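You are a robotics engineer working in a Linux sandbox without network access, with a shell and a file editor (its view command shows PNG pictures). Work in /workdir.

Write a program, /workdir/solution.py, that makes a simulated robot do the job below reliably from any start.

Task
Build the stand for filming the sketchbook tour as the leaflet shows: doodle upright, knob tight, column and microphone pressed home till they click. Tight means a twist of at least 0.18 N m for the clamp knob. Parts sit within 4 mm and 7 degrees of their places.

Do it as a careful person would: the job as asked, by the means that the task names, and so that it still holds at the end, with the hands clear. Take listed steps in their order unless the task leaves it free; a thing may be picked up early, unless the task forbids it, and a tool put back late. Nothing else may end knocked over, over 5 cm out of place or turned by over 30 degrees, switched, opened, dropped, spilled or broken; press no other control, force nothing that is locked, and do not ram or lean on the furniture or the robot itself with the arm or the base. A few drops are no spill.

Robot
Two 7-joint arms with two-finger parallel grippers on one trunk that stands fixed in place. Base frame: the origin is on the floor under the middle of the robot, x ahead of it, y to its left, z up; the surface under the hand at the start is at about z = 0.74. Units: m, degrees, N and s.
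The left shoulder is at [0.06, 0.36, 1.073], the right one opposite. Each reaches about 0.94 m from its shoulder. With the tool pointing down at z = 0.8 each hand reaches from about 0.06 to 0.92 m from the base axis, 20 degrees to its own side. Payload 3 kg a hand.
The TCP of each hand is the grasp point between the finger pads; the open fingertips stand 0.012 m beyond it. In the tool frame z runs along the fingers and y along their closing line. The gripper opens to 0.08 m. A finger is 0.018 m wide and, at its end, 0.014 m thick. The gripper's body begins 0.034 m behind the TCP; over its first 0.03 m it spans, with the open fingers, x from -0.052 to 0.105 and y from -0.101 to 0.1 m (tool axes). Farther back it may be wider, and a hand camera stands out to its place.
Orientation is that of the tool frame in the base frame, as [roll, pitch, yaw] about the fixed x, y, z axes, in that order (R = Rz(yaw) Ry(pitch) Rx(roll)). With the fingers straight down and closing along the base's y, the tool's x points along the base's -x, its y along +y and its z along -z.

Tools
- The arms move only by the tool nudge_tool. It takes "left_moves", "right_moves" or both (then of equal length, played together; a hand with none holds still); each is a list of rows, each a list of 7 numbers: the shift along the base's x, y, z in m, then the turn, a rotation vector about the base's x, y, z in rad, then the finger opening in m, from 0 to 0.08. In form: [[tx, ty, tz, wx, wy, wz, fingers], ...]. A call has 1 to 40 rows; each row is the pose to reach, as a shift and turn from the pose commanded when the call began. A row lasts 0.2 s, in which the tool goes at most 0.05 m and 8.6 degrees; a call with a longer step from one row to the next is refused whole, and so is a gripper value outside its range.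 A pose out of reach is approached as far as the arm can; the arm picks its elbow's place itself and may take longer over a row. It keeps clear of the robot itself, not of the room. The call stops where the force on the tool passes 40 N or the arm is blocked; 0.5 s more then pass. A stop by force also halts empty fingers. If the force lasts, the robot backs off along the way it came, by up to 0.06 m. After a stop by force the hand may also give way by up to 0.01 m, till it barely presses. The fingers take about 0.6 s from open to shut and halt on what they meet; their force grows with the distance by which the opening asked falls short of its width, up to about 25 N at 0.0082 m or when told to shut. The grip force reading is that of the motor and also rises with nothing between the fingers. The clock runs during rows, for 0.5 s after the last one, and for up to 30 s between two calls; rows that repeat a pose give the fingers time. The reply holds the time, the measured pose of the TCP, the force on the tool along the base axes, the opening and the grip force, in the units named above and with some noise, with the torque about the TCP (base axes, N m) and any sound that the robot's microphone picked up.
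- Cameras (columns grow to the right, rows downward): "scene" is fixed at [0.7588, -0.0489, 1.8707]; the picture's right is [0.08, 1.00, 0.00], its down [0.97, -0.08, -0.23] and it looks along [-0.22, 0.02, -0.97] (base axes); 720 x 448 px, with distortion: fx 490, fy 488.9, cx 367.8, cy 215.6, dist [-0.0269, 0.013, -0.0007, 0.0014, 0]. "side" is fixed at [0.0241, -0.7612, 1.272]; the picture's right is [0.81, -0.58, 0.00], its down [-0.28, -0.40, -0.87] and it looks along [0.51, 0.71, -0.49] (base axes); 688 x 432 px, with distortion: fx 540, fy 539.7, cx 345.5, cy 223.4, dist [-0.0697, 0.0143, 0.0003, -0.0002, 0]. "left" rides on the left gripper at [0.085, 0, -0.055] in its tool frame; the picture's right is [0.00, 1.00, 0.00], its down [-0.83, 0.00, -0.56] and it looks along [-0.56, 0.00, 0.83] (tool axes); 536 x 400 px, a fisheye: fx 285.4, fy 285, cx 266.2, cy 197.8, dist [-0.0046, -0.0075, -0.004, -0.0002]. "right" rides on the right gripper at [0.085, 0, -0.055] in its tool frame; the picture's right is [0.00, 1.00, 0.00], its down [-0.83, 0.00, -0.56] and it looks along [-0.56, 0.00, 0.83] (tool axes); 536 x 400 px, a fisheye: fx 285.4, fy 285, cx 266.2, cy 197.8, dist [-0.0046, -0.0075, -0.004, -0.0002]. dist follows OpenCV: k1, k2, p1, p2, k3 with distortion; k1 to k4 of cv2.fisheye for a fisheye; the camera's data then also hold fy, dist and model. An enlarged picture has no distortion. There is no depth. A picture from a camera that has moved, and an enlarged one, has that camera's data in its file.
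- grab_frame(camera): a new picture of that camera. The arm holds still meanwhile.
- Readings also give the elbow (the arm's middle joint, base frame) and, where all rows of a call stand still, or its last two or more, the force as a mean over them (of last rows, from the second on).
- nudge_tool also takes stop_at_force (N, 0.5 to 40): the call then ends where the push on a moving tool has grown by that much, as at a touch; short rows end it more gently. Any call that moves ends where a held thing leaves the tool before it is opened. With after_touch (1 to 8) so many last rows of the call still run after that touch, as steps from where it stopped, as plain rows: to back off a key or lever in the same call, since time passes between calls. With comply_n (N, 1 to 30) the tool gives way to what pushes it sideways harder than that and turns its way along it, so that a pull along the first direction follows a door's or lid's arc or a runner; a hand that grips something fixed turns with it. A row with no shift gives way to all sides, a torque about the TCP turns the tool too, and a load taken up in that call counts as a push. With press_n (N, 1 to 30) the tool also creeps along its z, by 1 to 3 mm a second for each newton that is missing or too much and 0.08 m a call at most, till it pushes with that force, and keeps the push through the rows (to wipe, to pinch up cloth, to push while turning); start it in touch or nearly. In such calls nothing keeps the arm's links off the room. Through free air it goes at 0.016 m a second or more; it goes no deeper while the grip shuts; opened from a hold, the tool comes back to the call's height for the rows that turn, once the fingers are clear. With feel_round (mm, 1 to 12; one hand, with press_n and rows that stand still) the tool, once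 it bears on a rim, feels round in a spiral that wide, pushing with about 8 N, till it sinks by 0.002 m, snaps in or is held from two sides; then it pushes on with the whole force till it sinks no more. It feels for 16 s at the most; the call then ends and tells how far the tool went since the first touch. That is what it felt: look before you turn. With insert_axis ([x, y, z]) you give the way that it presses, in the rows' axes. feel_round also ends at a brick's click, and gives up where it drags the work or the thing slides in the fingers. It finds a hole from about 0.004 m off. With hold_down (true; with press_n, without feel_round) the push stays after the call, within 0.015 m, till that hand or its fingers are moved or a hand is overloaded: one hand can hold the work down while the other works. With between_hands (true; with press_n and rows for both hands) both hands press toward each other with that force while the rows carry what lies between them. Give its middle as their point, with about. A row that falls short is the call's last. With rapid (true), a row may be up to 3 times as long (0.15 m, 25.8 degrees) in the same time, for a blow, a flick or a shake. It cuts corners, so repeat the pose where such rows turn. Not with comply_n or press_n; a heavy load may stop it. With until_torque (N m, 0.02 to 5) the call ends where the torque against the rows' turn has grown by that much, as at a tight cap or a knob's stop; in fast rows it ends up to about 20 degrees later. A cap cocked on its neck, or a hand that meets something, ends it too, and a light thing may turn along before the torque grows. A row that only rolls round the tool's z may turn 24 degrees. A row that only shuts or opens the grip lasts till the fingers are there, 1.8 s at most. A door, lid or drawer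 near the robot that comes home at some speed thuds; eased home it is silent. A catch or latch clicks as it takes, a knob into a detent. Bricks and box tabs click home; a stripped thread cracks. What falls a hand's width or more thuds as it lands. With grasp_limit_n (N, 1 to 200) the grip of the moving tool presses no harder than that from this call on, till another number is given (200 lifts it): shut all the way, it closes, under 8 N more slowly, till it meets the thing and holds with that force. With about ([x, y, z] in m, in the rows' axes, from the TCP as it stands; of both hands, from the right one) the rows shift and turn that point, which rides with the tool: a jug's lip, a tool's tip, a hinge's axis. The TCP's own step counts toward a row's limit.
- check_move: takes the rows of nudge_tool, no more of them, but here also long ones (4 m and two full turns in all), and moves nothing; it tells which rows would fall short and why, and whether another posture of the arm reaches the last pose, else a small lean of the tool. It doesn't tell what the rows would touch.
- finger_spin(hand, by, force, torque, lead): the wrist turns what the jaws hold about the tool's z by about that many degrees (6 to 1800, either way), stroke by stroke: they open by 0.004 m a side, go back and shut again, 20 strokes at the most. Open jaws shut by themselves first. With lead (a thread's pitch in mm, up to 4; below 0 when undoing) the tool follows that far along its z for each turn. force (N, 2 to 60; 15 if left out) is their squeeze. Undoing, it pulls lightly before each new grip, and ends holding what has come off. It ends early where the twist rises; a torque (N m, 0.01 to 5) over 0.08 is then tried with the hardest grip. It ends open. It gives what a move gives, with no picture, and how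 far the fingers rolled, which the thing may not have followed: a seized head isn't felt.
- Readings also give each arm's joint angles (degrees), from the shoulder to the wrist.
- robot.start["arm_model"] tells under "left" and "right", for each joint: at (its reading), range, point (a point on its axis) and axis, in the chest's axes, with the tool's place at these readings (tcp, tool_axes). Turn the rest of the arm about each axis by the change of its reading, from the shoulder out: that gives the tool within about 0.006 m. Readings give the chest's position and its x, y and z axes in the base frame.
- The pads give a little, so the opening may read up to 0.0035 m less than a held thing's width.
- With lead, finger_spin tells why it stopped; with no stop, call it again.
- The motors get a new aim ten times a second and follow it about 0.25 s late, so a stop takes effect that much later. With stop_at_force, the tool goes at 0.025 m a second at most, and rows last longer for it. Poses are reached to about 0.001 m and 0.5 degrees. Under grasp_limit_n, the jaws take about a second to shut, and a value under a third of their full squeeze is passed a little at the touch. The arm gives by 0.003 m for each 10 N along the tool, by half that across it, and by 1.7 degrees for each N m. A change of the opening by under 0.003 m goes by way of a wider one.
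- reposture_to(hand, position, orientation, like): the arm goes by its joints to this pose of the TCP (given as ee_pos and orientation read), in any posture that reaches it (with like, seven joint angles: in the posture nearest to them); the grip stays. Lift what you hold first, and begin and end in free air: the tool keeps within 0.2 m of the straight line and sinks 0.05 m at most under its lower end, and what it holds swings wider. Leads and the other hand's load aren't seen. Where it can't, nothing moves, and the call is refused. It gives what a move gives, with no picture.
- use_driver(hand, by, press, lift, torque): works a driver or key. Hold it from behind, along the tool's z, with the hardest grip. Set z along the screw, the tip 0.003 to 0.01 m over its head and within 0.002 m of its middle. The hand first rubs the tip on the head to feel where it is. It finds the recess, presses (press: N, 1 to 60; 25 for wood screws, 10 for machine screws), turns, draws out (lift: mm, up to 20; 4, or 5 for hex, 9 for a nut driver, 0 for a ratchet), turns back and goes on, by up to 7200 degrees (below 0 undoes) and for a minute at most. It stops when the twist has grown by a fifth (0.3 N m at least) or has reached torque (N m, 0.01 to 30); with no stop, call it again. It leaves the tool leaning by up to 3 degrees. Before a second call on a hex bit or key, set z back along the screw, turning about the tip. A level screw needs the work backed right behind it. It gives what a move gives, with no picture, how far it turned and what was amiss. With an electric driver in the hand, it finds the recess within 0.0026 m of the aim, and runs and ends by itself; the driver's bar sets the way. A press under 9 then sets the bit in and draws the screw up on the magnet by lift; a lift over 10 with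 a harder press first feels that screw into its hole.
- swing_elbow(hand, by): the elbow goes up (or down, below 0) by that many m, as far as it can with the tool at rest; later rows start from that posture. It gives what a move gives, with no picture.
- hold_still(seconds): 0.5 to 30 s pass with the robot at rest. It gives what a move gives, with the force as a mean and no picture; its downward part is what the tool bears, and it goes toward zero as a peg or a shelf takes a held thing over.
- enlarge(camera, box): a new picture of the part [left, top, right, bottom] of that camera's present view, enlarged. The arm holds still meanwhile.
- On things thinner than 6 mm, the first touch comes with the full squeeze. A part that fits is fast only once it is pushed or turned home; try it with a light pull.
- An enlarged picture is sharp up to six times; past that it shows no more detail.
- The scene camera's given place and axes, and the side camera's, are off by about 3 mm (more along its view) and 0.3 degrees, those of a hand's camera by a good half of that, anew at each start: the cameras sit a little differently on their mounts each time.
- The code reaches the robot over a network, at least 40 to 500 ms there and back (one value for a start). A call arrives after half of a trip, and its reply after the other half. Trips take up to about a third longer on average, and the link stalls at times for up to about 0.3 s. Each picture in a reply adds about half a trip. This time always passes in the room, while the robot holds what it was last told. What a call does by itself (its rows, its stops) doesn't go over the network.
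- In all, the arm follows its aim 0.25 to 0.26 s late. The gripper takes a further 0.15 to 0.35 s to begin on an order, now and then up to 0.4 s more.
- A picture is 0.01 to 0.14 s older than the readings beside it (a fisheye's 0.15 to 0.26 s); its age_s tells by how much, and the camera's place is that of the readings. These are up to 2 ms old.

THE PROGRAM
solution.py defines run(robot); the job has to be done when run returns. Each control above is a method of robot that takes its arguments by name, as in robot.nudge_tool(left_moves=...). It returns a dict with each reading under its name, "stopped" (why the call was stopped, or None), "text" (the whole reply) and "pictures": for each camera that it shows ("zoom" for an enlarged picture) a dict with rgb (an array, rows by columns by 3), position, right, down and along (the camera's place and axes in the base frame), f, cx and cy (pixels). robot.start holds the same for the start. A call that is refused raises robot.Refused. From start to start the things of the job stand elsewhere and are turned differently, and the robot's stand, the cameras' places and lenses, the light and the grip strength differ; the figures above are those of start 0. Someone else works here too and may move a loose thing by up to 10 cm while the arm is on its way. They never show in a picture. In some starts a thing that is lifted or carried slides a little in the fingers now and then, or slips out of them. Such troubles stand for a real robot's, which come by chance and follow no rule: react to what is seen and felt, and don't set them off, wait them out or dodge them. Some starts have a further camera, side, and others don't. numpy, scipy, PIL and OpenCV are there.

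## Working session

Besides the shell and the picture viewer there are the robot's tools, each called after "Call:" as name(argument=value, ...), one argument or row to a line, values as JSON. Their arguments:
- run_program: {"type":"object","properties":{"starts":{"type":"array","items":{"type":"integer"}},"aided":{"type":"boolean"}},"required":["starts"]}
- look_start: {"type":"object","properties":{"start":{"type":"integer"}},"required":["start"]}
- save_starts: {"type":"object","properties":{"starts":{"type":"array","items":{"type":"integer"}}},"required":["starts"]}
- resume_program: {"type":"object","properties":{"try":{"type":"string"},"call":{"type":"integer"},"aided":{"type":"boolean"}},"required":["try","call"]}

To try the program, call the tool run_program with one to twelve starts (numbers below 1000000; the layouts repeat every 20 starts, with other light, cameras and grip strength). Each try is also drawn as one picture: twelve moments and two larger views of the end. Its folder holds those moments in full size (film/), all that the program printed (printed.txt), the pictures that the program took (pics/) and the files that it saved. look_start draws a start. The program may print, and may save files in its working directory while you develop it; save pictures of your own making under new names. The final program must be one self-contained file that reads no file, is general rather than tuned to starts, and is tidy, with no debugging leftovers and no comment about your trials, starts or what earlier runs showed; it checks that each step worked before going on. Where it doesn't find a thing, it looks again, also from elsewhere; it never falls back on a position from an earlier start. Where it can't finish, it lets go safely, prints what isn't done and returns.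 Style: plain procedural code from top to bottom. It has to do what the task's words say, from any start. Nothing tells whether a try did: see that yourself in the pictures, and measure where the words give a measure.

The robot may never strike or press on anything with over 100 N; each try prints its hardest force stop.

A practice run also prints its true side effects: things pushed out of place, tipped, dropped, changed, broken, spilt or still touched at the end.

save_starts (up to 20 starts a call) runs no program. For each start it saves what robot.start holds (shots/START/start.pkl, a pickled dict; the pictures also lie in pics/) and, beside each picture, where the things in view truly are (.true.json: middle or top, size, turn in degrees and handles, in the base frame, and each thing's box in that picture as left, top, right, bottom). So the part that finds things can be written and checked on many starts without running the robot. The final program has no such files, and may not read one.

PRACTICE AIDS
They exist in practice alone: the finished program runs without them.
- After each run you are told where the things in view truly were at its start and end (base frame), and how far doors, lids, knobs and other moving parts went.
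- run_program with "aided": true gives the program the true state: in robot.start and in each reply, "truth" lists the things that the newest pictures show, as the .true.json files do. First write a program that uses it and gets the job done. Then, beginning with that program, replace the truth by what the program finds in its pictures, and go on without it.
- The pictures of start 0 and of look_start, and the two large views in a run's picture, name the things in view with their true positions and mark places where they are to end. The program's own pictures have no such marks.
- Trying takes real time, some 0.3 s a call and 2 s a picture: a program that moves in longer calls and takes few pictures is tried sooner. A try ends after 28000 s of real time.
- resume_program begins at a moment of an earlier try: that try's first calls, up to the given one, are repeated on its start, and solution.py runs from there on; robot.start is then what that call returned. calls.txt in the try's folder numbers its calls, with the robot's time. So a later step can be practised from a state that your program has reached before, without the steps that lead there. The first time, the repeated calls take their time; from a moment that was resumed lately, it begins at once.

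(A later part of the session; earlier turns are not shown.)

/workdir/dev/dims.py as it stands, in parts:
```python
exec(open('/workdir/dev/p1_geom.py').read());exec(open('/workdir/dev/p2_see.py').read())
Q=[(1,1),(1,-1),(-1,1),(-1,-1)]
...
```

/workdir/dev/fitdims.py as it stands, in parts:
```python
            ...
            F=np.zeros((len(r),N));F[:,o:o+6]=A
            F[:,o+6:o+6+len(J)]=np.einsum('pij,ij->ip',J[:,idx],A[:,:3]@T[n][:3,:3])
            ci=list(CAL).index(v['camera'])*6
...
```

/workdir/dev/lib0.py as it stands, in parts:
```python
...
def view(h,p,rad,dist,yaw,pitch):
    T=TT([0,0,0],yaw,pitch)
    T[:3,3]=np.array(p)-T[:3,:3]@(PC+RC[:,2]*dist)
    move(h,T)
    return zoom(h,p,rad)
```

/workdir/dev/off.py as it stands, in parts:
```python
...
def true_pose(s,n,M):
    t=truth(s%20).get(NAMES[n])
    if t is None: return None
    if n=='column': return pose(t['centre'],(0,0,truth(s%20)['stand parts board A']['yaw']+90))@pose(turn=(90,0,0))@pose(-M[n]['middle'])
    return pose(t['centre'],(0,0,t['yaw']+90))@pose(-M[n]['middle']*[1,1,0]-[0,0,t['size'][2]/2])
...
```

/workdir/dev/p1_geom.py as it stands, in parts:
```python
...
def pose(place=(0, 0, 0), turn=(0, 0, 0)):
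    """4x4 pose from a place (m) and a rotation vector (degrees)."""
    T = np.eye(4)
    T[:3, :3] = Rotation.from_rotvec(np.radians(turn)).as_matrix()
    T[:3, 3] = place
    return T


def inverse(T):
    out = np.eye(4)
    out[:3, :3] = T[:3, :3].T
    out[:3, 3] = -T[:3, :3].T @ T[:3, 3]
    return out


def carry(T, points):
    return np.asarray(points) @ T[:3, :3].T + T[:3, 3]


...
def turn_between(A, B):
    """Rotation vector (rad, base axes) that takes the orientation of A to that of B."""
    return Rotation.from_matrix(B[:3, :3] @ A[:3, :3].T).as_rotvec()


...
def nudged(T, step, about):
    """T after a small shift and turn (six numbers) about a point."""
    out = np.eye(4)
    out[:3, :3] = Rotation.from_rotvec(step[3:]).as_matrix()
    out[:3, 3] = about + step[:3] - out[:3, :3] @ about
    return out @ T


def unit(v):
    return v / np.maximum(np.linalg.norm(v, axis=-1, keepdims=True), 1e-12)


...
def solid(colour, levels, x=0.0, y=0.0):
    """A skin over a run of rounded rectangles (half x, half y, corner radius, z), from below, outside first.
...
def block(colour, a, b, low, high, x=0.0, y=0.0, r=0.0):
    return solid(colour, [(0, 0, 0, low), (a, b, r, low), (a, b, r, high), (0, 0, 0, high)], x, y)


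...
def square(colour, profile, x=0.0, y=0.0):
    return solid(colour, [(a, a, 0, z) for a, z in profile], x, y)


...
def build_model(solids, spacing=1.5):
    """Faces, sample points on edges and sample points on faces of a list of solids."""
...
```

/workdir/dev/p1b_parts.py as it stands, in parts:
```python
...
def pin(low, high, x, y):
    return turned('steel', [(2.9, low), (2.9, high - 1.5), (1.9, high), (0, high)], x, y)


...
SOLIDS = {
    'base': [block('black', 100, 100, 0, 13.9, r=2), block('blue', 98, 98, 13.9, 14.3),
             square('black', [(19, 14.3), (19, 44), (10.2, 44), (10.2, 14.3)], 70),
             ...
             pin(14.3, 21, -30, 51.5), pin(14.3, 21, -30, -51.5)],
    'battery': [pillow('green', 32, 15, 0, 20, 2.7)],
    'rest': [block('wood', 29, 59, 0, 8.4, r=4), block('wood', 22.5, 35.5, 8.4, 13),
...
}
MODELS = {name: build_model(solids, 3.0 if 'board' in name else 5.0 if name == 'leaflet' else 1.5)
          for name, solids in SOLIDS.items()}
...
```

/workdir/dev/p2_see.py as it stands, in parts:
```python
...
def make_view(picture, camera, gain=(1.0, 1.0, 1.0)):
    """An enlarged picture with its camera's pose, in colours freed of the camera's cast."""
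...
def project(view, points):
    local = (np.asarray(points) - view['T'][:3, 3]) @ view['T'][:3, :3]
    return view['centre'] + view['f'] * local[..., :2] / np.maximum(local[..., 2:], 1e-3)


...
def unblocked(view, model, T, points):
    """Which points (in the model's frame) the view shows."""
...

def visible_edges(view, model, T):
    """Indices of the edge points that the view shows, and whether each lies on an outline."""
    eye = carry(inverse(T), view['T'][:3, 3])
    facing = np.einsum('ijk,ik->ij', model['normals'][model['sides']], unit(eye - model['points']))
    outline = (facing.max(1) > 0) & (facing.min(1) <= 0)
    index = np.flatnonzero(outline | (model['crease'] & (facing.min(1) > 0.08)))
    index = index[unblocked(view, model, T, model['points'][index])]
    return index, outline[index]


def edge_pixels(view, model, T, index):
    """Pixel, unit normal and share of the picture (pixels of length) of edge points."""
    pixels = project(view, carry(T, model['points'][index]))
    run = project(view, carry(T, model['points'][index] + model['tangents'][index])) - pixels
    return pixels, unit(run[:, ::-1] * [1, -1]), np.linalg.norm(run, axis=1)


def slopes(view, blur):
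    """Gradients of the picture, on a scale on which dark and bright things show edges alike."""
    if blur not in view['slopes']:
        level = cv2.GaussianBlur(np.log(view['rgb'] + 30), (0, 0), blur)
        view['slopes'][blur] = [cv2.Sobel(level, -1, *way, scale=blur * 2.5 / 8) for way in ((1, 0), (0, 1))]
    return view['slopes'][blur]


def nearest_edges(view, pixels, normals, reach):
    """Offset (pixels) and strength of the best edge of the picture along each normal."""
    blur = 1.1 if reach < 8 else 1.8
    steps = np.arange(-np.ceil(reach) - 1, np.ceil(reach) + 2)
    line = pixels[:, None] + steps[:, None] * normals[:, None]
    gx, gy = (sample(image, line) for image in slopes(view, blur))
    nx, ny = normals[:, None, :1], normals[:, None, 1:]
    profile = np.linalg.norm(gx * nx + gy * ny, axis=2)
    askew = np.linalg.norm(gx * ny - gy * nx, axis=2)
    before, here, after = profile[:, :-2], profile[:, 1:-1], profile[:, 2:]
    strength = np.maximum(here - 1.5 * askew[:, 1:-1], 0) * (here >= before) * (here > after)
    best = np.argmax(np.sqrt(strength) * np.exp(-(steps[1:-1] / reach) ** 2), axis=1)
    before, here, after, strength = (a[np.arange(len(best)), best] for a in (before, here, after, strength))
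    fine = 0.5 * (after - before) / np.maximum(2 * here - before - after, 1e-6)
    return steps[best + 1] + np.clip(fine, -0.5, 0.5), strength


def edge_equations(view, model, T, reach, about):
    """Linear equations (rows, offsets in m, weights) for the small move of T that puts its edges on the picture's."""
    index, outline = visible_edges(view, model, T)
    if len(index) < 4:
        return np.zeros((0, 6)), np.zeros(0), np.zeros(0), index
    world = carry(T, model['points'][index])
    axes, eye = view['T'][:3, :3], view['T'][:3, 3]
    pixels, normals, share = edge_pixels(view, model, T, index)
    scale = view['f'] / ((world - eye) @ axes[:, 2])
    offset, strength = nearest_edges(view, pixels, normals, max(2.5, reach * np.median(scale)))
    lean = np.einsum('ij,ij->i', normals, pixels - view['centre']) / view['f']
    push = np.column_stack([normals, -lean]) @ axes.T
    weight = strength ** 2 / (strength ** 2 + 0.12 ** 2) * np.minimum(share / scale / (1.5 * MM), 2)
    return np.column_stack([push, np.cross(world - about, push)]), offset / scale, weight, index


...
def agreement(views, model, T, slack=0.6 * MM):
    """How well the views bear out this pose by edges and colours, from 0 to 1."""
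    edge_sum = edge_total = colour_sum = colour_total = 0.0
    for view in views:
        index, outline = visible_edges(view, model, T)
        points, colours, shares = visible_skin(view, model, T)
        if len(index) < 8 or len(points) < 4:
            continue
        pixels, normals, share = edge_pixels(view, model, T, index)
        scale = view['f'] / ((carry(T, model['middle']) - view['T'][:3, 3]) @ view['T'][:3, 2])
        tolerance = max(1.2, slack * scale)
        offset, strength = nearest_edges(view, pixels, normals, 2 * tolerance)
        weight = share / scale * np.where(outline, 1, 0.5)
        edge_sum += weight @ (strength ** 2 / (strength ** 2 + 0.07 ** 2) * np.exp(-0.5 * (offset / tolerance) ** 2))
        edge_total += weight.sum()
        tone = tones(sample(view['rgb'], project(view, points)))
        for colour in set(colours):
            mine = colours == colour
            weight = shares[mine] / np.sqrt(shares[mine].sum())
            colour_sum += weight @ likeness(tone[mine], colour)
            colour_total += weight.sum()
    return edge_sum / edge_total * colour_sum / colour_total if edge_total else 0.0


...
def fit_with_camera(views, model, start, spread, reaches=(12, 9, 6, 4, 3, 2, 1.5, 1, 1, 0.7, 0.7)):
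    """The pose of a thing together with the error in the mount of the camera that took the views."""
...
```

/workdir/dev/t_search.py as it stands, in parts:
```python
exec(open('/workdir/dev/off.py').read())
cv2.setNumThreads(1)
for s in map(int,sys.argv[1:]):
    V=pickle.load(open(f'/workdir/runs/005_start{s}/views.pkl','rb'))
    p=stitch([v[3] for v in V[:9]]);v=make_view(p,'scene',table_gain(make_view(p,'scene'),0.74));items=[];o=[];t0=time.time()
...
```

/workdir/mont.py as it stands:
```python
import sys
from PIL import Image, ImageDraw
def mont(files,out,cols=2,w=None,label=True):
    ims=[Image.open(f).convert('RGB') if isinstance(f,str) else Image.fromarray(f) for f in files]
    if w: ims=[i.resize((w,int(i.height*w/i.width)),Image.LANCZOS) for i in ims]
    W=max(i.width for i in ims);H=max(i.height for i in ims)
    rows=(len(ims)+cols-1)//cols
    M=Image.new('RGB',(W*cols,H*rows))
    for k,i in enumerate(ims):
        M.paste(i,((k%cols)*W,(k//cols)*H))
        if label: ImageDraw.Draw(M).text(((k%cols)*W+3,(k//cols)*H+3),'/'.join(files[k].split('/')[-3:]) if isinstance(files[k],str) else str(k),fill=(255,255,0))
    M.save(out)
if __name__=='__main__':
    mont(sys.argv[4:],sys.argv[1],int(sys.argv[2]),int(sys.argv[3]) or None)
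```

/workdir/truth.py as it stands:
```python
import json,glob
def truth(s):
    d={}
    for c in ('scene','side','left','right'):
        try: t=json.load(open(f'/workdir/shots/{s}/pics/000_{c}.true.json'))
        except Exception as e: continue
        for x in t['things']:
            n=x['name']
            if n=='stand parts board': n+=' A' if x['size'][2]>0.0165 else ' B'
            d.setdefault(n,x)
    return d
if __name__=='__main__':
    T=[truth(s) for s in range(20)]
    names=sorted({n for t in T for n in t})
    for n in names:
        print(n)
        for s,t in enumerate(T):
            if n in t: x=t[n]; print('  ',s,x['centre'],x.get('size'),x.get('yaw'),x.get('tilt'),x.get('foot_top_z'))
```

View /tmp/a.png

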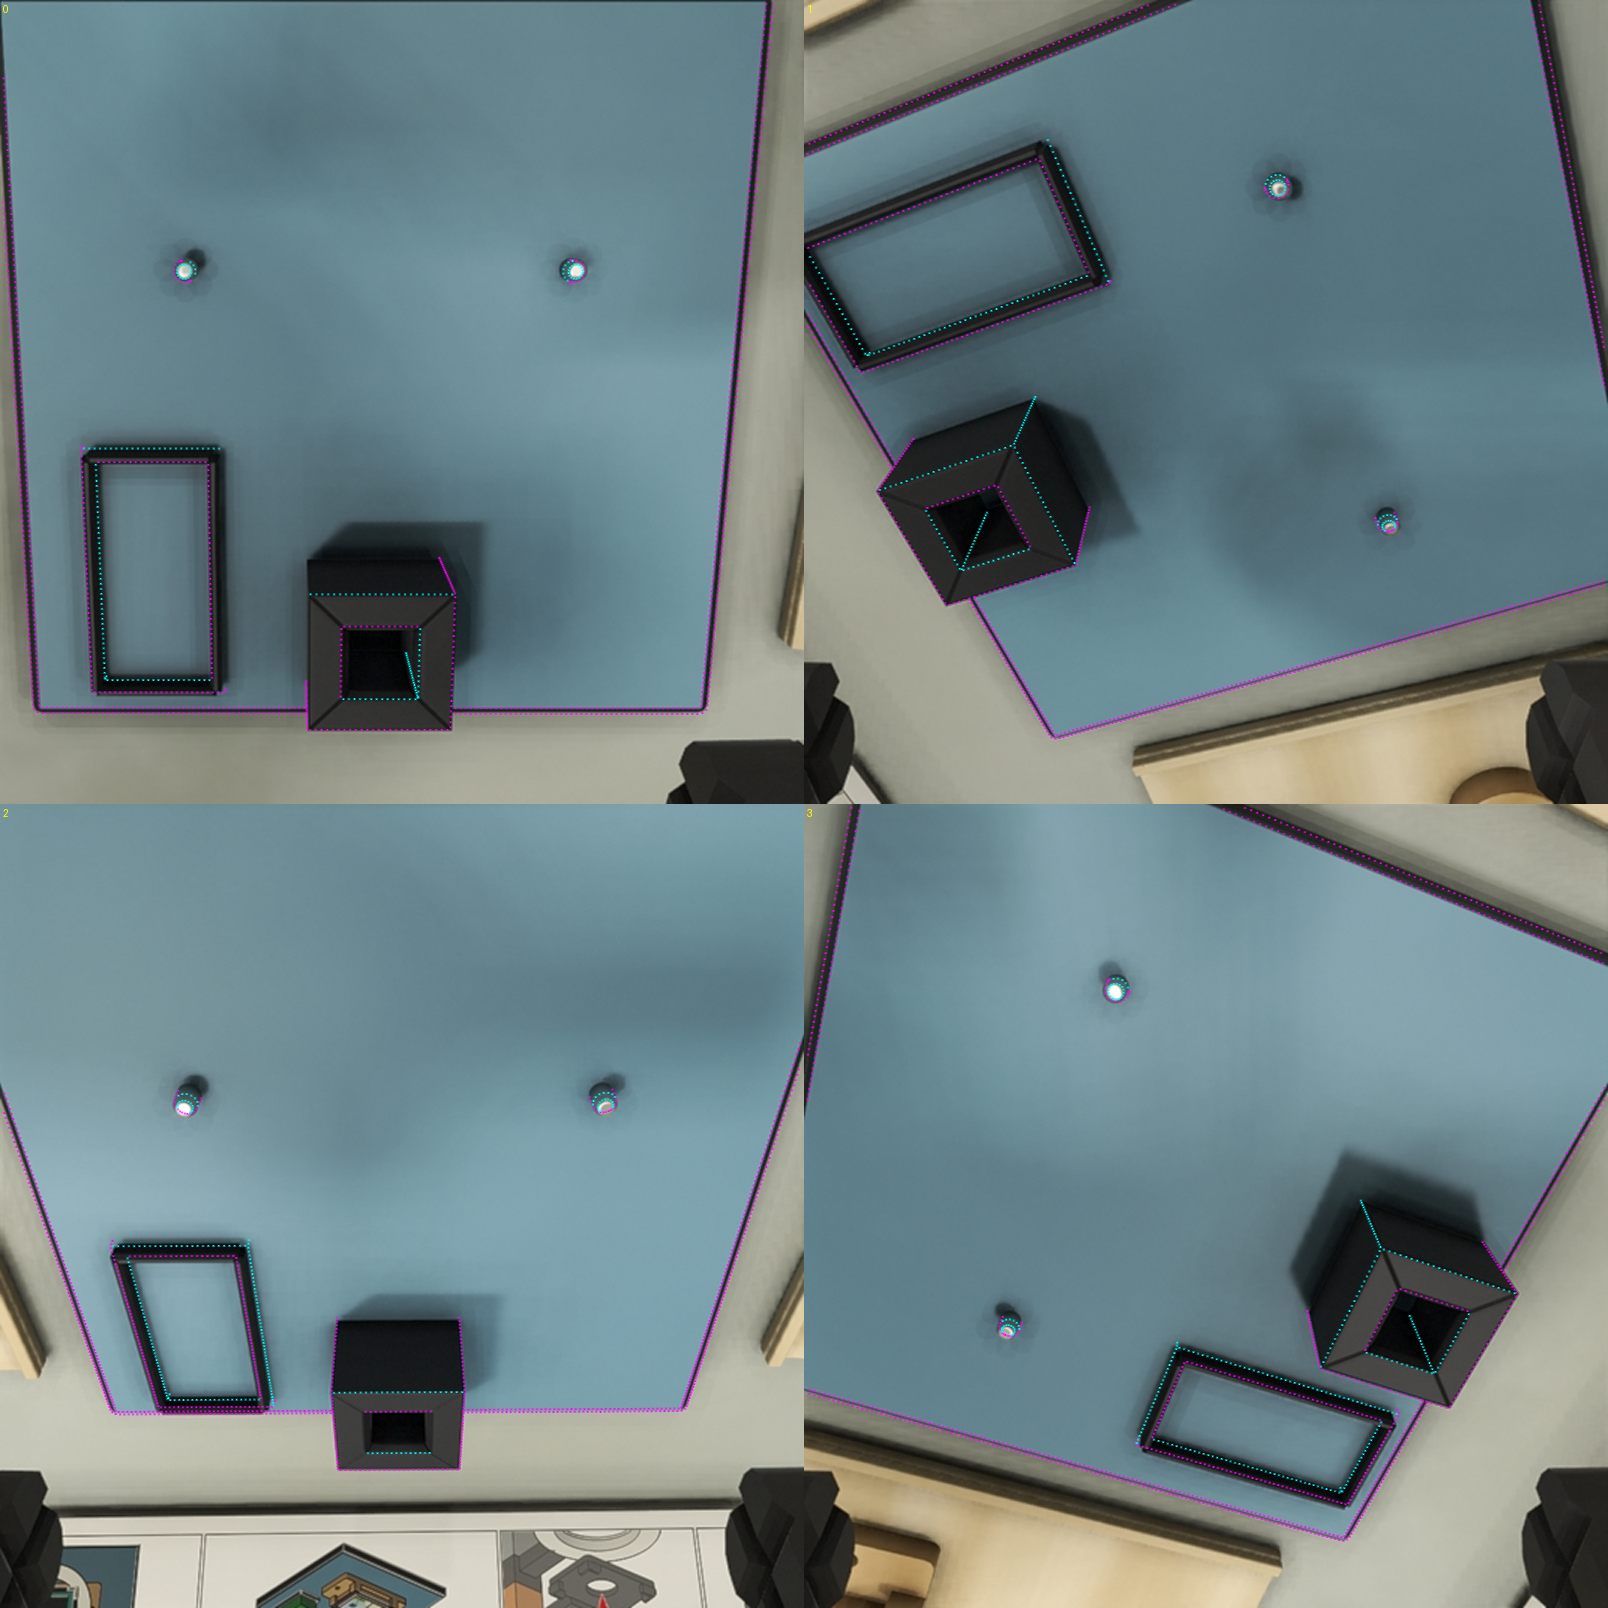

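```bash
cd /workdir; python3 - <<'E'
p='dev/p2_see.py';s=open(p).read()
old=s[s.index('def visible_edges'):s.index('def slopes')]
new='''def visible_edges(view, model, T):
    """Indices of the edge points that the view shows, and whether each lies on an outline."""
    eye = carry(inverse(T), view['T'][:3, 3])
    facing = np.einsum('ijk,ik->ij', model['normals'][model['sides']], unit(eye - model['points']))
    outline = (facing.max(1) > 0) & (facing.min(1) <= 0)
    index = np.flatnonzero(outline | (model['crease'] & (facing.min(1) > 0.08)))
    index = index[unblocked(view, model, T, model['points'][index])]
    return index, outline[index]


def edge_pixels(view, model, T, index):
    """Pixel, unit normal and share of the picture (pixels of length) of edge points."""
    pixels = project(view, carry(T, model['points'][index]))
    run = project(view, carry(T, model['points'][index] + model['tangents'][index])) - pixels
    return pixels, unit(run[:, ::-1] * [1, -1]), np.linalg.norm(run, axis=1)


def polarity(view, model, T, index, pixels, normals):
    """+1 where an outline has to grow brighter along its normal, -1 where darker, 0 where either may be."""
    faces = model['sides'][index]
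    outward = model['normals'][faces].sum(1)
    outward = project(view, carry(T, model['points'][index] + MM * outward)) - pixels
    shade = SHADE_OF(model['colours'][faces[:, 0]])
    return -shade * np.sign(np.einsum('ij,ij->i', outward, normals))


'''
new=new.replace("SHADE_OF(model['colours'][faces[:, 0]])","np.select([model['colours'][faces[:, 0]] == colour for colour in SHADES], list(SHADES.values()))")
s=s.replace(old,new)
s=s.replace("def nearest_edges(view, pixels, normals, reach):","def nearest_edges(view, pixels, normals, reach, signs):")
s=s.replace("""    profile = np.linalg.norm(gx * nx + gy * ny, axis=2)
""","""    across = gx * nx + gy * ny
    profile = np.linalg.norm(across, axis=2) * (across.sum(2) * signs[:, None] >= 0)
""")
s=s.replace("""    offset, strength = nearest_edges(view, pixels, normals, max(2.5, reach * np.median(scale)))
""","""    signs = outline * polarity(view, model, T, index, pixels, normals)
    offset, strength = nearest_edges(view, pixels, normals, max(2.5, reach * np.median(scale)), signs)
""")
s=s.replace("""        offset, strength = nearest_edges(view, pixels, normals, 2 * tolerance)
""","""        signs = outline * polarity(view, model, T, index, pixels, normals)
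        offset, strength = nearest_edges(view, pixels, normals, 2 * tolerance, signs)
""")
open(p,'w').write(s)
p='dev/p1b_parts.py';s=open(p).read()
s=s.replace("MODELS = {","SHADES = {'black': -1, 'blue': 1, 'white': 1, 'page': 1}\nMODELS = {",1)
open(p,'w').write(s)
E
cat > /tmp/a.py <<'E'
exec(open('/workdir/dev/off.py').read())
cv2.setNumThreads(1)
ims=[];np.set_printoptions(suppress=True,precision=2,linewidth=200)
M=MODELS['base'];acc={}
for s in (1,2,5,8,9,12,16,18):
    V=pickle.load(open(f'/workdir/runs/005_start{s}/views.pkl','rb'));tb=true_pose(s,'base',MODELS)
    for h in ('left','right'):
        W=[make_view(x[3],h) for x in V if x[0]=='base' and x[1]==h]
        B,m=fit_with_camera(W,M,tb,(20,20,10,0.5,0.5,5),[6]*5+[4]*5+[2]*5+[1]*5)
        W2=[dict(w,T=w['T']@m) for w in W];r=[]
        for w in W2:
            A,o,wt,idx=edge_equations(w,M,B,1.5*MM,B[:3,3]);r.append(np.sqrt((wt*o*o).sum()/wt.sum())/MM)
            for a,oo,ww,i in zip(A,o,wt,idx):
                p=M['points'][i];t=unit(M['tangents'][i]);k=np.argmax(abs(t))
                if abs(t[k])<0.999: continue
                key=tuple('*' if j==k else round(p[j]/MM,1) for j in range(3))
                acc.setdefault(key,[]).append((*a[:3],oo/MM,ww))
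        print(s,h,(B[:3,3]-tb[:3,3])/MM,np.degrees(turn_between(tb,B)),'mount',m[:3,3]/MM,np.degrees(turn_between(np.eye(4),m)),np.array(r))
for k,v in sorted(acc.items(),key=str):
    v=np.array(v)
    if v[:,4].sum()<250: continue
    w=v[:,4];x=np.linalg.solve(v[:,:3].T@(v[:,:3]*w[:,None])+np.eye(3)*w.sum()*0.005,v[:,:3].T@(w*v[:,3]))
    print(k,int(w.sum()),x,'%.2f'%np.sqrt((w*(v[:,3]-v[:,:3]@x)**2).sum()/w.sum()))
E
OMP_NUM_THREADS=1 python3 /tmp/a.py
```

```text
1 left [-0.04  0.66  0.41] [ 0.16  0.03 -0.08] mount [ 0.05 -0.64 -1.35] [-0.05 -0.1   0.12] [0.44 0.54 0.41 0.41]
1 right [0.62 0.33 0.29] [0.15 0.04 0.2 ] mount [-0.53  0.83 -0.17] [-0.1   0.22 -0.2 ] [0.46 0.46 0.43 0.57]
2 left [-0.18 -0.81 -0.12] [-0.07  0.12  0.43] mount [ 0.96 -0.45  0.46] [-0.3   0.13 -0.32] [0.52 0.57 0.43 0.39]
2 right [-0.03  0.18  0.3 ] [-0.16  0.09  0.08] mount [ 2.37  0.35 -4.69] [-0.1  -0.12  0.13] [0.45 0.41 0.4  0.56]
5 left [ 0.   -0.34  0.57] [ 0.05  0.   -0.32] mount [0.04 0.6  1.25] [-0.07 -0.15  0.21] [0.52 0.56 0.43 0.41]
5 right [0.42 0.86 0.06] [ 0.06  0.02 -0.44] mount [-1.8  -0.6  -1.67] [ 0.08 -0.11  0.29] [0.4  0.43 0.6  0.51]
8 left [-0.42 -0.49  1.  ] [ 0.03  0.21 -0.07] mount [ 0.91  1.89 -1.79] [-0.16 -0.06  0.24] [0.53 0.55 0.67 0.38]
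8 right [0.02 0.34 0.2 ] [0.03 0.18 0.25] mount [-0.91  1.47 -0.99] [-0.09 -0.08 -0.13] [0.53 0.45 0.48 0.58]
9 left [ 0.53 -0.91  0.39] [0.04 0.14 0.42] mount [ 0.98 -1.16 -5.11] [-0.1  -0.05 -0.25] [0.46 0.57 0.42 0.39]
9 right [0.16 0.72 0.75] [0.09 0.09 0.23] mount [-1.31 -0.93 -1.55] [0.09 0.   0.02] [0.4  0.42 0.4  0.57]
12 left [ 0.54 -0.09  0.52] [0.1  0.13 0.01] mount [ 0.72 -1.02 -2.21] [ 0.03  0.08 -0.1 ] [0.41 0.49 0.57 0.4 ]
12 right [-0.25  0.16 -0.74] [ 0.14  0.17 -0.65] mount [ 3.03 -2.09  3.93] [-0.05 -0.11  0.65] [0.44 0.41 0.42 0.59]
16 left [-0.33 -0.63 -1.01] [0.06 0.19 0.47] mount [ 0.64 -0.48  2.11] [-0.08  0.19 -0.43] [0.46 0.55 0.41 0.41]
16 right [-0.28  0.9   0.37] [ 0.12  0.24 -0.18] mount [ 0.53  0.83 -3.28] [-0.12 -0.11  0.18] [0.4  0.41 0.4  0.56]
18 left [0.55 0.26 0.16] [ 0.11  0.14 -0.23] mount [-0.14 -2.09  0.96] [ 0.17 -0.01  0.21] [0.48 0.58 0.43 0.42]
18 right [-0.55  0.25 -0.69] [ 0.1   0.13 -0.56] mount [ 1.44  0.33 -1.23] [-0.14 -0.13  0.5 ] [0.45 0.43 0.4  0.51]
('*', np.float64(-100.0), np.float64(13.9)) 5627 [ 0.01 -0.14 -0.31] 0.23
('*', np.float64(-19.0), np.float64(44.0)) 1193 [0.03 0.1  0.43] 0.19
('*', np.float64(-42.5), np.float64(17.5)) 2547 [-0.04  0.12 -0.7 ] 0.50
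('*', np.float64(-46.4), np.float64(17.5)) 2415 [-0.03 -0.51  0.79] 0.50
('*', np.float64(-77.6), np.float64(17.5)) 2349 [ 0.    0.36 -1.02] 0.45
('*', np.float64(-81.5), np.float64(17.5)) 1921 [-0.1   0.36  2.33] 0.46
('*', np.float64(-98.0), np.float64(14.3)) 5910 [0.01 0.25 0.47] 0.15
('*', np.float64(100.0), np.float64(13.9)) 5802 [-0.02  0.26 -0.46] 0.24
('*', np.float64(19.0), np.float64(44.0)) 1148 [-0.02 -0.02  0.5 ] 0.27
('*', np.float64(98.0), np.float64(14.3)) 5752 [-0.   -0.14  0.3 ] 0.15
(np.float64(-100.0), '*', np.float64(13.9)) 1661 [ 0.08  0.01 -0.  ] 0.37
(np.float64(-98.0), '*', np.float64(14.3)) 3272 [-0.04 -0.01  0.16] 0.09
(np.float64(100.0), '*', np.float64(13.9)) 5049 [-0.16 -0.   -0.03] 0.15
(np.float64(18.5), '*', np.float64(17.5)) 1384 [-0.32  0.04 -0.62] 0.62
(np.float64(22.4), '*', np.float64(17.5)) 1198 [ 0.36 -0.   -0.27] 0.65
(np.float64(51.0), '*', np.float64(44.0)) 1336 [ 0.75 -0.01 -0.48] 0.12
(np.float64(51.0), np.float64(-19.0), '*') 546 [ 0.48 -0.06 -0.  ] 0.16
(np.float64(51.0), np.float64(19.0), '*') 487 [ 0.1  -0.02 -0.01] 0.22
(np.float64(80.2), '*', np.float64(44.0)) 771 [ 0.62  0.   -0.43] 0.10
(np.float64(87.6), '*', np.float64(17.5)) 1186 [-0.92  0.01 -0.39] 0.48
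(np.float64(89.0), '*', np.float64(44.0)) 1538 [ 0.37  0.02 -0.16] 0.10
(np.float64(91.5), '*', np.float64(17.5)) 1227 [-0.56  0.03  2.13] 0.57
(np.float64(98.0), '*', np.float64(14.3)) 3848 [-0.31 -0.    0.63] 0.13
```

```bash
cd /workdir; cat > dev/fitbase.py <<'E'
exec(open('/workdir/dev/off.py').read())
cv2.setNumThreads(1)
np.set_printoptions(suppress=True,precision=2,linewidth=200)
D=dict(o=100,top=13.9,bl=98,bt=14.3,sx=70.4,s=18.8,st=44,h=10.2,fx=55,fy=-62,fa=36.5,fb=19.5,ft=20,ia=32.8,ib=15.8,it=18,px=-30,py=51.5,ph=21)
def mk(d):
    globals().update({'_'+k:v for k,v in d.items()})
    return [block('black',_o,_o,0,_top,r=2),block('blue',_bl,_bl,13.9,_bt),square('black',[(_s,14.3),(_s,_st),(_h,_st),(_h,14.3)],_sx),
     solid('black',[(_fa,_fb,0,14.2),(_fa,_fb,0,_ft),(_ia+2,_ib+2,0,_ft),(_ia,_ib,0,_it),(_ia,_ib,0,14.2)],_fx,_fy),pin(14.3,_ph,_px,_py),pin(14.3,_ph,_px,-_py)]
def verts(d): return np.concatenate([r.reshape(-1,3) for c,r in mk(d)])
def jac(m):
    V0=verts(D);ends=[]
    for p,t in zip(m['points'],unit(m['tangents'])):
        q=V0-p;s=q@t;off=np.linalg.norm(q-s[:,None]*t,axis=1)
        a=np.argmin(np.where((off<1e-7)&(s<0),-s,9));b=np.argmin(np.where((off<1e-7)&(s>0),s,9));ends.append((a,b,-s[a]/(s[b]-s[a])))
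    a,b,w=np.array(ends).T;a=a.astype(int);b=b.astype(int);J=[]
    for k in D:
        dv=(verts({**D,k:D[k]+1e-3})-V0)/1e-6;J.append(dv[a]*(1-w[:,None])+dv[b]*w[:,None])
    return np.array(J)
VS=[]
for s in (1,2,5,9,12,16):
    V=pickle.load(open(f'/workdir/runs/005_start{s}/views.pkl','rb'));tb=true_pose(s,'base',MODELS)
    for h in ('left','right'):
        W=[make_view(x[3],h) for x in V if x[0]=='base' and x[1]==h]
        B,m=fit_with_camera(W,MODELS['base'],tb,(20,20,10,0.5,0.5,5),[6]*3+[4]*3+[2]*3)
        for w in W: w['T']=w['T']@m;VS.append([w,B.copy(),s,h,tb])
for reach in [2,2,1.5,1.5,1,1,1,.7,.7,.7]:
    m=build_model(mk(D));J=jac(m);n=len(D);H=np.eye(n)*1.;H[2,2]=H[3,3]=1e6;g=np.zeros(n);rs=[]
    for e in VS:
        w=e[0];e[1]=fit([w],m,e[1],(5,5,5,2,2,2),(reach,))
        A,r,wt,idx=edge_equations(w,m,e[1],reach*MM,e[1][:3,3]);wt=wt/(1+(r/(reach*MM*.4))**2);rs.append(np.sqrt((wt*r*r).sum()/wt.sum())/MM)
        F=np.einsum('pij,ij->ip',J[:,idx],A[:,:3]@e[1][:3,:3]);F=F-A@np.linalg.solve(A.T@(A*wt[:,None]),A.T@(F*wt[:,None]))
        H+=F.T@(F*wt[:,None]);g+=F.T@(wt*r)
    x=np.linalg.solve(H,g)
    for i,k in enumerate(D): D[k]+=x[i]/MM
print(np.mean(rs),{k:round(float(v),2) for k,v in D.items()})
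for e in VS[:24]: print(e[2],e[3],(e[1][:3,3]-e[4][:3,3])/MM,np.degrees(turn_between(e[4],e[1])))
E
OMP_NUM_THREADS=1 python3 dev/fitbase.py
```

```text
0.16250134042209785 {'o': 100.08, 'top': 13.54, 'bl': 98.0, 'bt': 14.3, 'sx': 70.72, 's': 18.96, 'st': 43.61, 'h': 10.17, 'fx': 55.21, 'fy': -62.01, 'fa': 34.92, 'fb': 18.05, 'ft': 21.8, 'ia': 32.81, 'ib': 15.41, 'it': 19.98, 'px': -30.03, 'py': 51.39, 'ph': 22.13}
1 left [-0.14  0.68  0.32] [ 0.1  -0.11 -0.09]
1 left [-0.09  0.47  0.19] [ 0.16 -0.14 -0.09]
1 left [-0.04  0.6   0.43] [ 0.16 -0.01 -0.09]
1 left [-0.19  0.9   0.57] [ 0.04 -0.03 -0.08]
1 right [0.49 0.26 0.02] [ 0.2  -0.07  0.15]
1 right [0.5  0.62 0.29] [ 0.04 -0.    0.19]
1 right [0.47 0.32 0.41] [ 0.09 -0.02  0.18]
1 right [0.61 0.2  0.02] [ 0.14 -0.11  0.16]
2 left [-0.18 -0.9  -0.15] [0.02 0.02 0.37]
2 left [-0.27 -0.87  0.1 ] [-0.05  0.1   0.34]
2 left [-0.05 -0.64  0.08] [-0.21  0.11  0.33]
2 left [-0.32 -0.57  0.04] [-0.17 -0.04  0.37]
2 right [-0.05  0.33  0.19] [-0.27 -0.02  0.07]
2 right [-0.06  0.49  0.01] [-0.18 -0.08  0.06]
2 right [0.06 0.28 0.43] [-0.2   0.07  0.02]
2 right [-0.14  0.    0.42] [-0.08  0.16  0.01]
5 left [-0.06 -0.2   0.52] [-0.04 -0.09 -0.34]
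5 left [-0.18 -0.72  0.5 ] [ 0.07 -0.11 -0.37]
5 left [-0.06 -0.29  0.78] [ 0.09 -0.02 -0.37]
5 left [ 0.03 -0.2   0.58] [-0.03 -0.08 -0.33]
5 right [ 0.3   0.98 -0.01] [-0.07 -0.17 -0.46]
5 right [0.38 1.07 0.09] [-0.01 -0.05 -0.49]
5 right [0.32 0.79 0.18] [ 0.19  0.01 -0.48]
5 right [0.33 0.77 0.05] [ 0.03 -0.1  -0.53]
```

```bash
cd /workdir; python3 - <<'E'
p='dev/p1b_parts.py';s=open(p).read()
old=s[s.index("    'base': [block"):s.index("    'battery': [pillow")]
new="""    'base': [block('black', 100, 100, 0, 13.7, r=2), block('blue', 98, 98, 13.7, 14.3),
             square('black', [(19, 14.3), (19, 43.7), (10.2, 43.7), (10.2, 14.3)], 70.7),
             solid('black', [(35, 18, 0, 14.3), (35, 18, 0, 21.8), (34.5, 17.5, 0, 21.8), (32.8, 15.6, 0, 20),
                             (32.8, 15.6, 0, 14.3)], 55.2, -62),
             pin(14.3, 22, -30, 51.4), pin(14.3, 22, -30, -51.4)],
"""
open(p,'w').write(s.replace(old,new))
E
cat > /tmp/a.py <<'E'
exec(open('/workdir/dev/off.py').read())
cv2.setNumThreads(1)
np.set_printoptions(suppress=True,precision=2,linewidth=200)
from scipy.optimize import least_squares
M=MODELS['base']
for s in (1,2,5,8,9,12,16,18):
    V=pickle.load(open(f'/workdir/runs/005_start{s}/views.pkl','rb'));tb=true_pose(s,'base',MODELS)
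    for h in ('left','right'):
        X=[x for x in V if x[0]=='base' and x[1]==h];W=[make_view(x[3],h) for x in X]
        B,m=fit_with_camera(W,M,tb,(20,20,10,0.5,0.5,5),[6]*5+[4]*5+[2]*5+[1]*5)
        E=[]
        for w in W:
            w2=dict(w,T=w['T']@m);P=fit([w2],M,B,(5,5,5,2,2,2),(2,1,1,.7,.7));A,o,wt,_=edge_equations(w2,M,P,.7*MM,P[:3,3])
            E.append((inverse(w2['T'])@P,np.linalg.cholesky(A.T@(A*wt[:,None])).T))
        out=''
        for bias in (0,1):
            def res(x):
                r=[];Bx=nudged(B,x[:6],B[:3,3]);mx=pose(x[6:9],np.degrees(x[9:12]))
                for w,xx,(C,L) in zip(W,X,E):
                    P=nudged(w['T']@mx,np.r_[0,0,0,x[12:]*bias],xx[2][:3,3])@C
                    r+=list(L@np.r_[P[:3,3]-Bx[:3,3],turn_between(Bx,P)]/MM)
                return np.r_[r,x[12:]*30]
            o=least_squares(res,np.zeros(15));x=o.x;Bx=nudged(B,x[:6],B[:3,3])
            out+=' | cost %.0f base %s %s mnt %s'%(2*o.cost,(Bx[:3,3]-tb[:3,3])/MM,np.degrees(turn_between(tb,Bx)),np.degrees(x[9:12]))+(' bias %s'%np.degrees(x[12:]) if bias else '')
        print(s,h[0],out)
E
OMP_NUM_THREADS=1 python3 /tmp/a.py
```

```text
1 l  | cost 27 base [-0.26  0.73  0.53] [ 0.11 -0.12 -0.13] mnt [-0.17 -0.13  0.16] | cost 10 base [ 0.05 -0.75  0.62] [-0.44 -0.25 -0.06] mnt [-0.14 -0.15  0.09] bias [-0.49 -0.11  0.  ]
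1 r  | cost 41 base [0.43 0.41 0.5 ] [ 0.09 -0.12  0.13] mnt [-0.18  0.18 -0.15] | cost 20 base [ 0.31 -1.31  0.45] [-0.56 -0.08 -0.16] mnt [-0.18  0.08 -0.03] bias [-0.59  0.04 -0.15]
2 l  | cost 21 base [-0.37 -0.75  0.06] [-0.13 -0.02  0.48] mnt [-0.38  0.18 -0.38] | cost 5 base [-0.36 -0.84  0.12] [-0.17 -0.03 -0.27] mnt [-0.38  0.01  0.09] bias [-0.07 -0.01 -0.24]
2 r  | cost 15 base [-0.22  0.25  0.08] [-0.17 -0.06 -0.07] mnt [-0.18 -0.12  0.27] | cost 14 base [-0.33  0.57  0.14] [-0.05 -0.02  0.02] mnt [-0.18 -0.13  0.28] bias [0.11 0.04 0.1 ]
5 l  | cost 31 base [-0.22 -0.3   0.72] [ 0.02 -0.15 -0.37] mnt [-0.2  -0.18  0.25] | cost 16 base [-0.04  0.62  0.83] [ 0.37 -0.21  0.04] mnt [-0.2  -0.08  0.02] bias [ 0.33 -0.06  0.16]
5 r  | cost 29 base [0.23 0.94 0.14] [ 0.01 -0.13 -0.47] mnt [ 0.   -0.13  0.31] | cost 17 base [0.52 0.39 0.26] [-0.17 -0.24  0.06] mnt [ 0.02 -0.03 -0.05] bias [-0.15 -0.1   0.15]
8 l  | cost 72 base [-0.7  -0.41  0.79] [-0.05  0.04 -0.1 ] mnt [-0.24 -0.08  0.24] | cost 56 base [ 0.27 -0.78  1.22] [-0.17 -0.32  0.09] mnt [-0.23 -0.03  0.12] bias [-0.11 -0.34  0.06]
8 r  | cost 39 base [-0.21  0.41  0.44] [-0.03 -0.01  0.28] mnt [-0.18 -0.09 -0.18] | cost 23 base [0.78 0.38 0.82] [-0.03 -0.38  0.27] mnt [-0.18 -0.07 -0.15] bias [-0.01 -0.34  0.01]
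9 l  | cost 59 base [ 0.34 -0.84  0.52] [ 0.02 -0.03  0.48] mnt [-0.16  0.08 -0.33] | cost 48 base [0.48 0.38 0.58] [ 0.45 -0.08  0.42] mnt [-0.15 -0.07 -0.07] bias [ 0.39 -0.05  0.21]
9 r  | cost 17 base [-0.03  0.79  0.88] [ 0.04 -0.08  0.21] mnt [-0.   -0.04  0.03] | cost 15 base [0.17 0.65 0.87] [-0.02 -0.16  0.05] mnt [ 0.   -0.07  0.13] bias [-0.06 -0.07 -0.05]
12 l  | cost 43 base [ 0.38 -0.03  0.55] [ 0.07 -0.02  0.09] mnt [-0.05  0.12 -0.18] | cost 20 base [ 1.28 -1.64  0.73] [-0.53 -0.36 -0.26] mnt [-0.03  0.01 -0.01] bias [-0.55 -0.32 -0.17]
12 r  | cost 33 base [-0.48  0.28 -1.19] [ 0.1  -0.02 -0.92] mnt [-0.14 -0.18  0.89] | cost 19 base [ 0.44  0.45 -0.18] [ 0.2  -0.35 -0.02] mnt [-0.15  0.08  0.39] bias [ 0.1  -0.32  0.36]
16 l  | cost 68 base [-0.54 -0.55 -1.14] [ 0.   -0.    0.67] mnt [-0.18  0.37 -0.64] | cost 44 base [ 0.14  0.96 -1.08] [ 0.57 -0.23  0.72] mnt [-0.16  0.24 -0.32] bias [ 0.49 -0.23  0.37]
16 r  | cost 43 base [-0.47  0.99  0.49] [ 0.04  0.07 -0.19] mnt [-0.22 -0.14  0.18] | cost 17 base [ 0.45 -0.53  0.77] [-0.49 -0.28 -0.  ] mnt [-0.2  -0.12  0.02] bias [-0.49 -0.32  0.02]
18 l  | cost 38 base [0.31 0.28 0.33] [ 0.06 -0.01 -0.22] mnt [ 0.03 -0.05  0.19] | cost 28 base [0.94 0.68 0.57] [ 0.22 -0.25 -0.  ] mnt [0.05 0.01 0.07] bias [ 0.15 -0.21  0.09]
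18 r  | cost 28 base [-0.72  0.35 -0.55] [ 0.05 -0.02 -0.63] mnt [-0.24 -0.16  0.57] | cost 13 base [0.06 0.24 0.19] [ 0.05 -0.3   0.16] mnt [-0.24  0.05  0.07] bias [ 0.01 -0.27  0.27]
```

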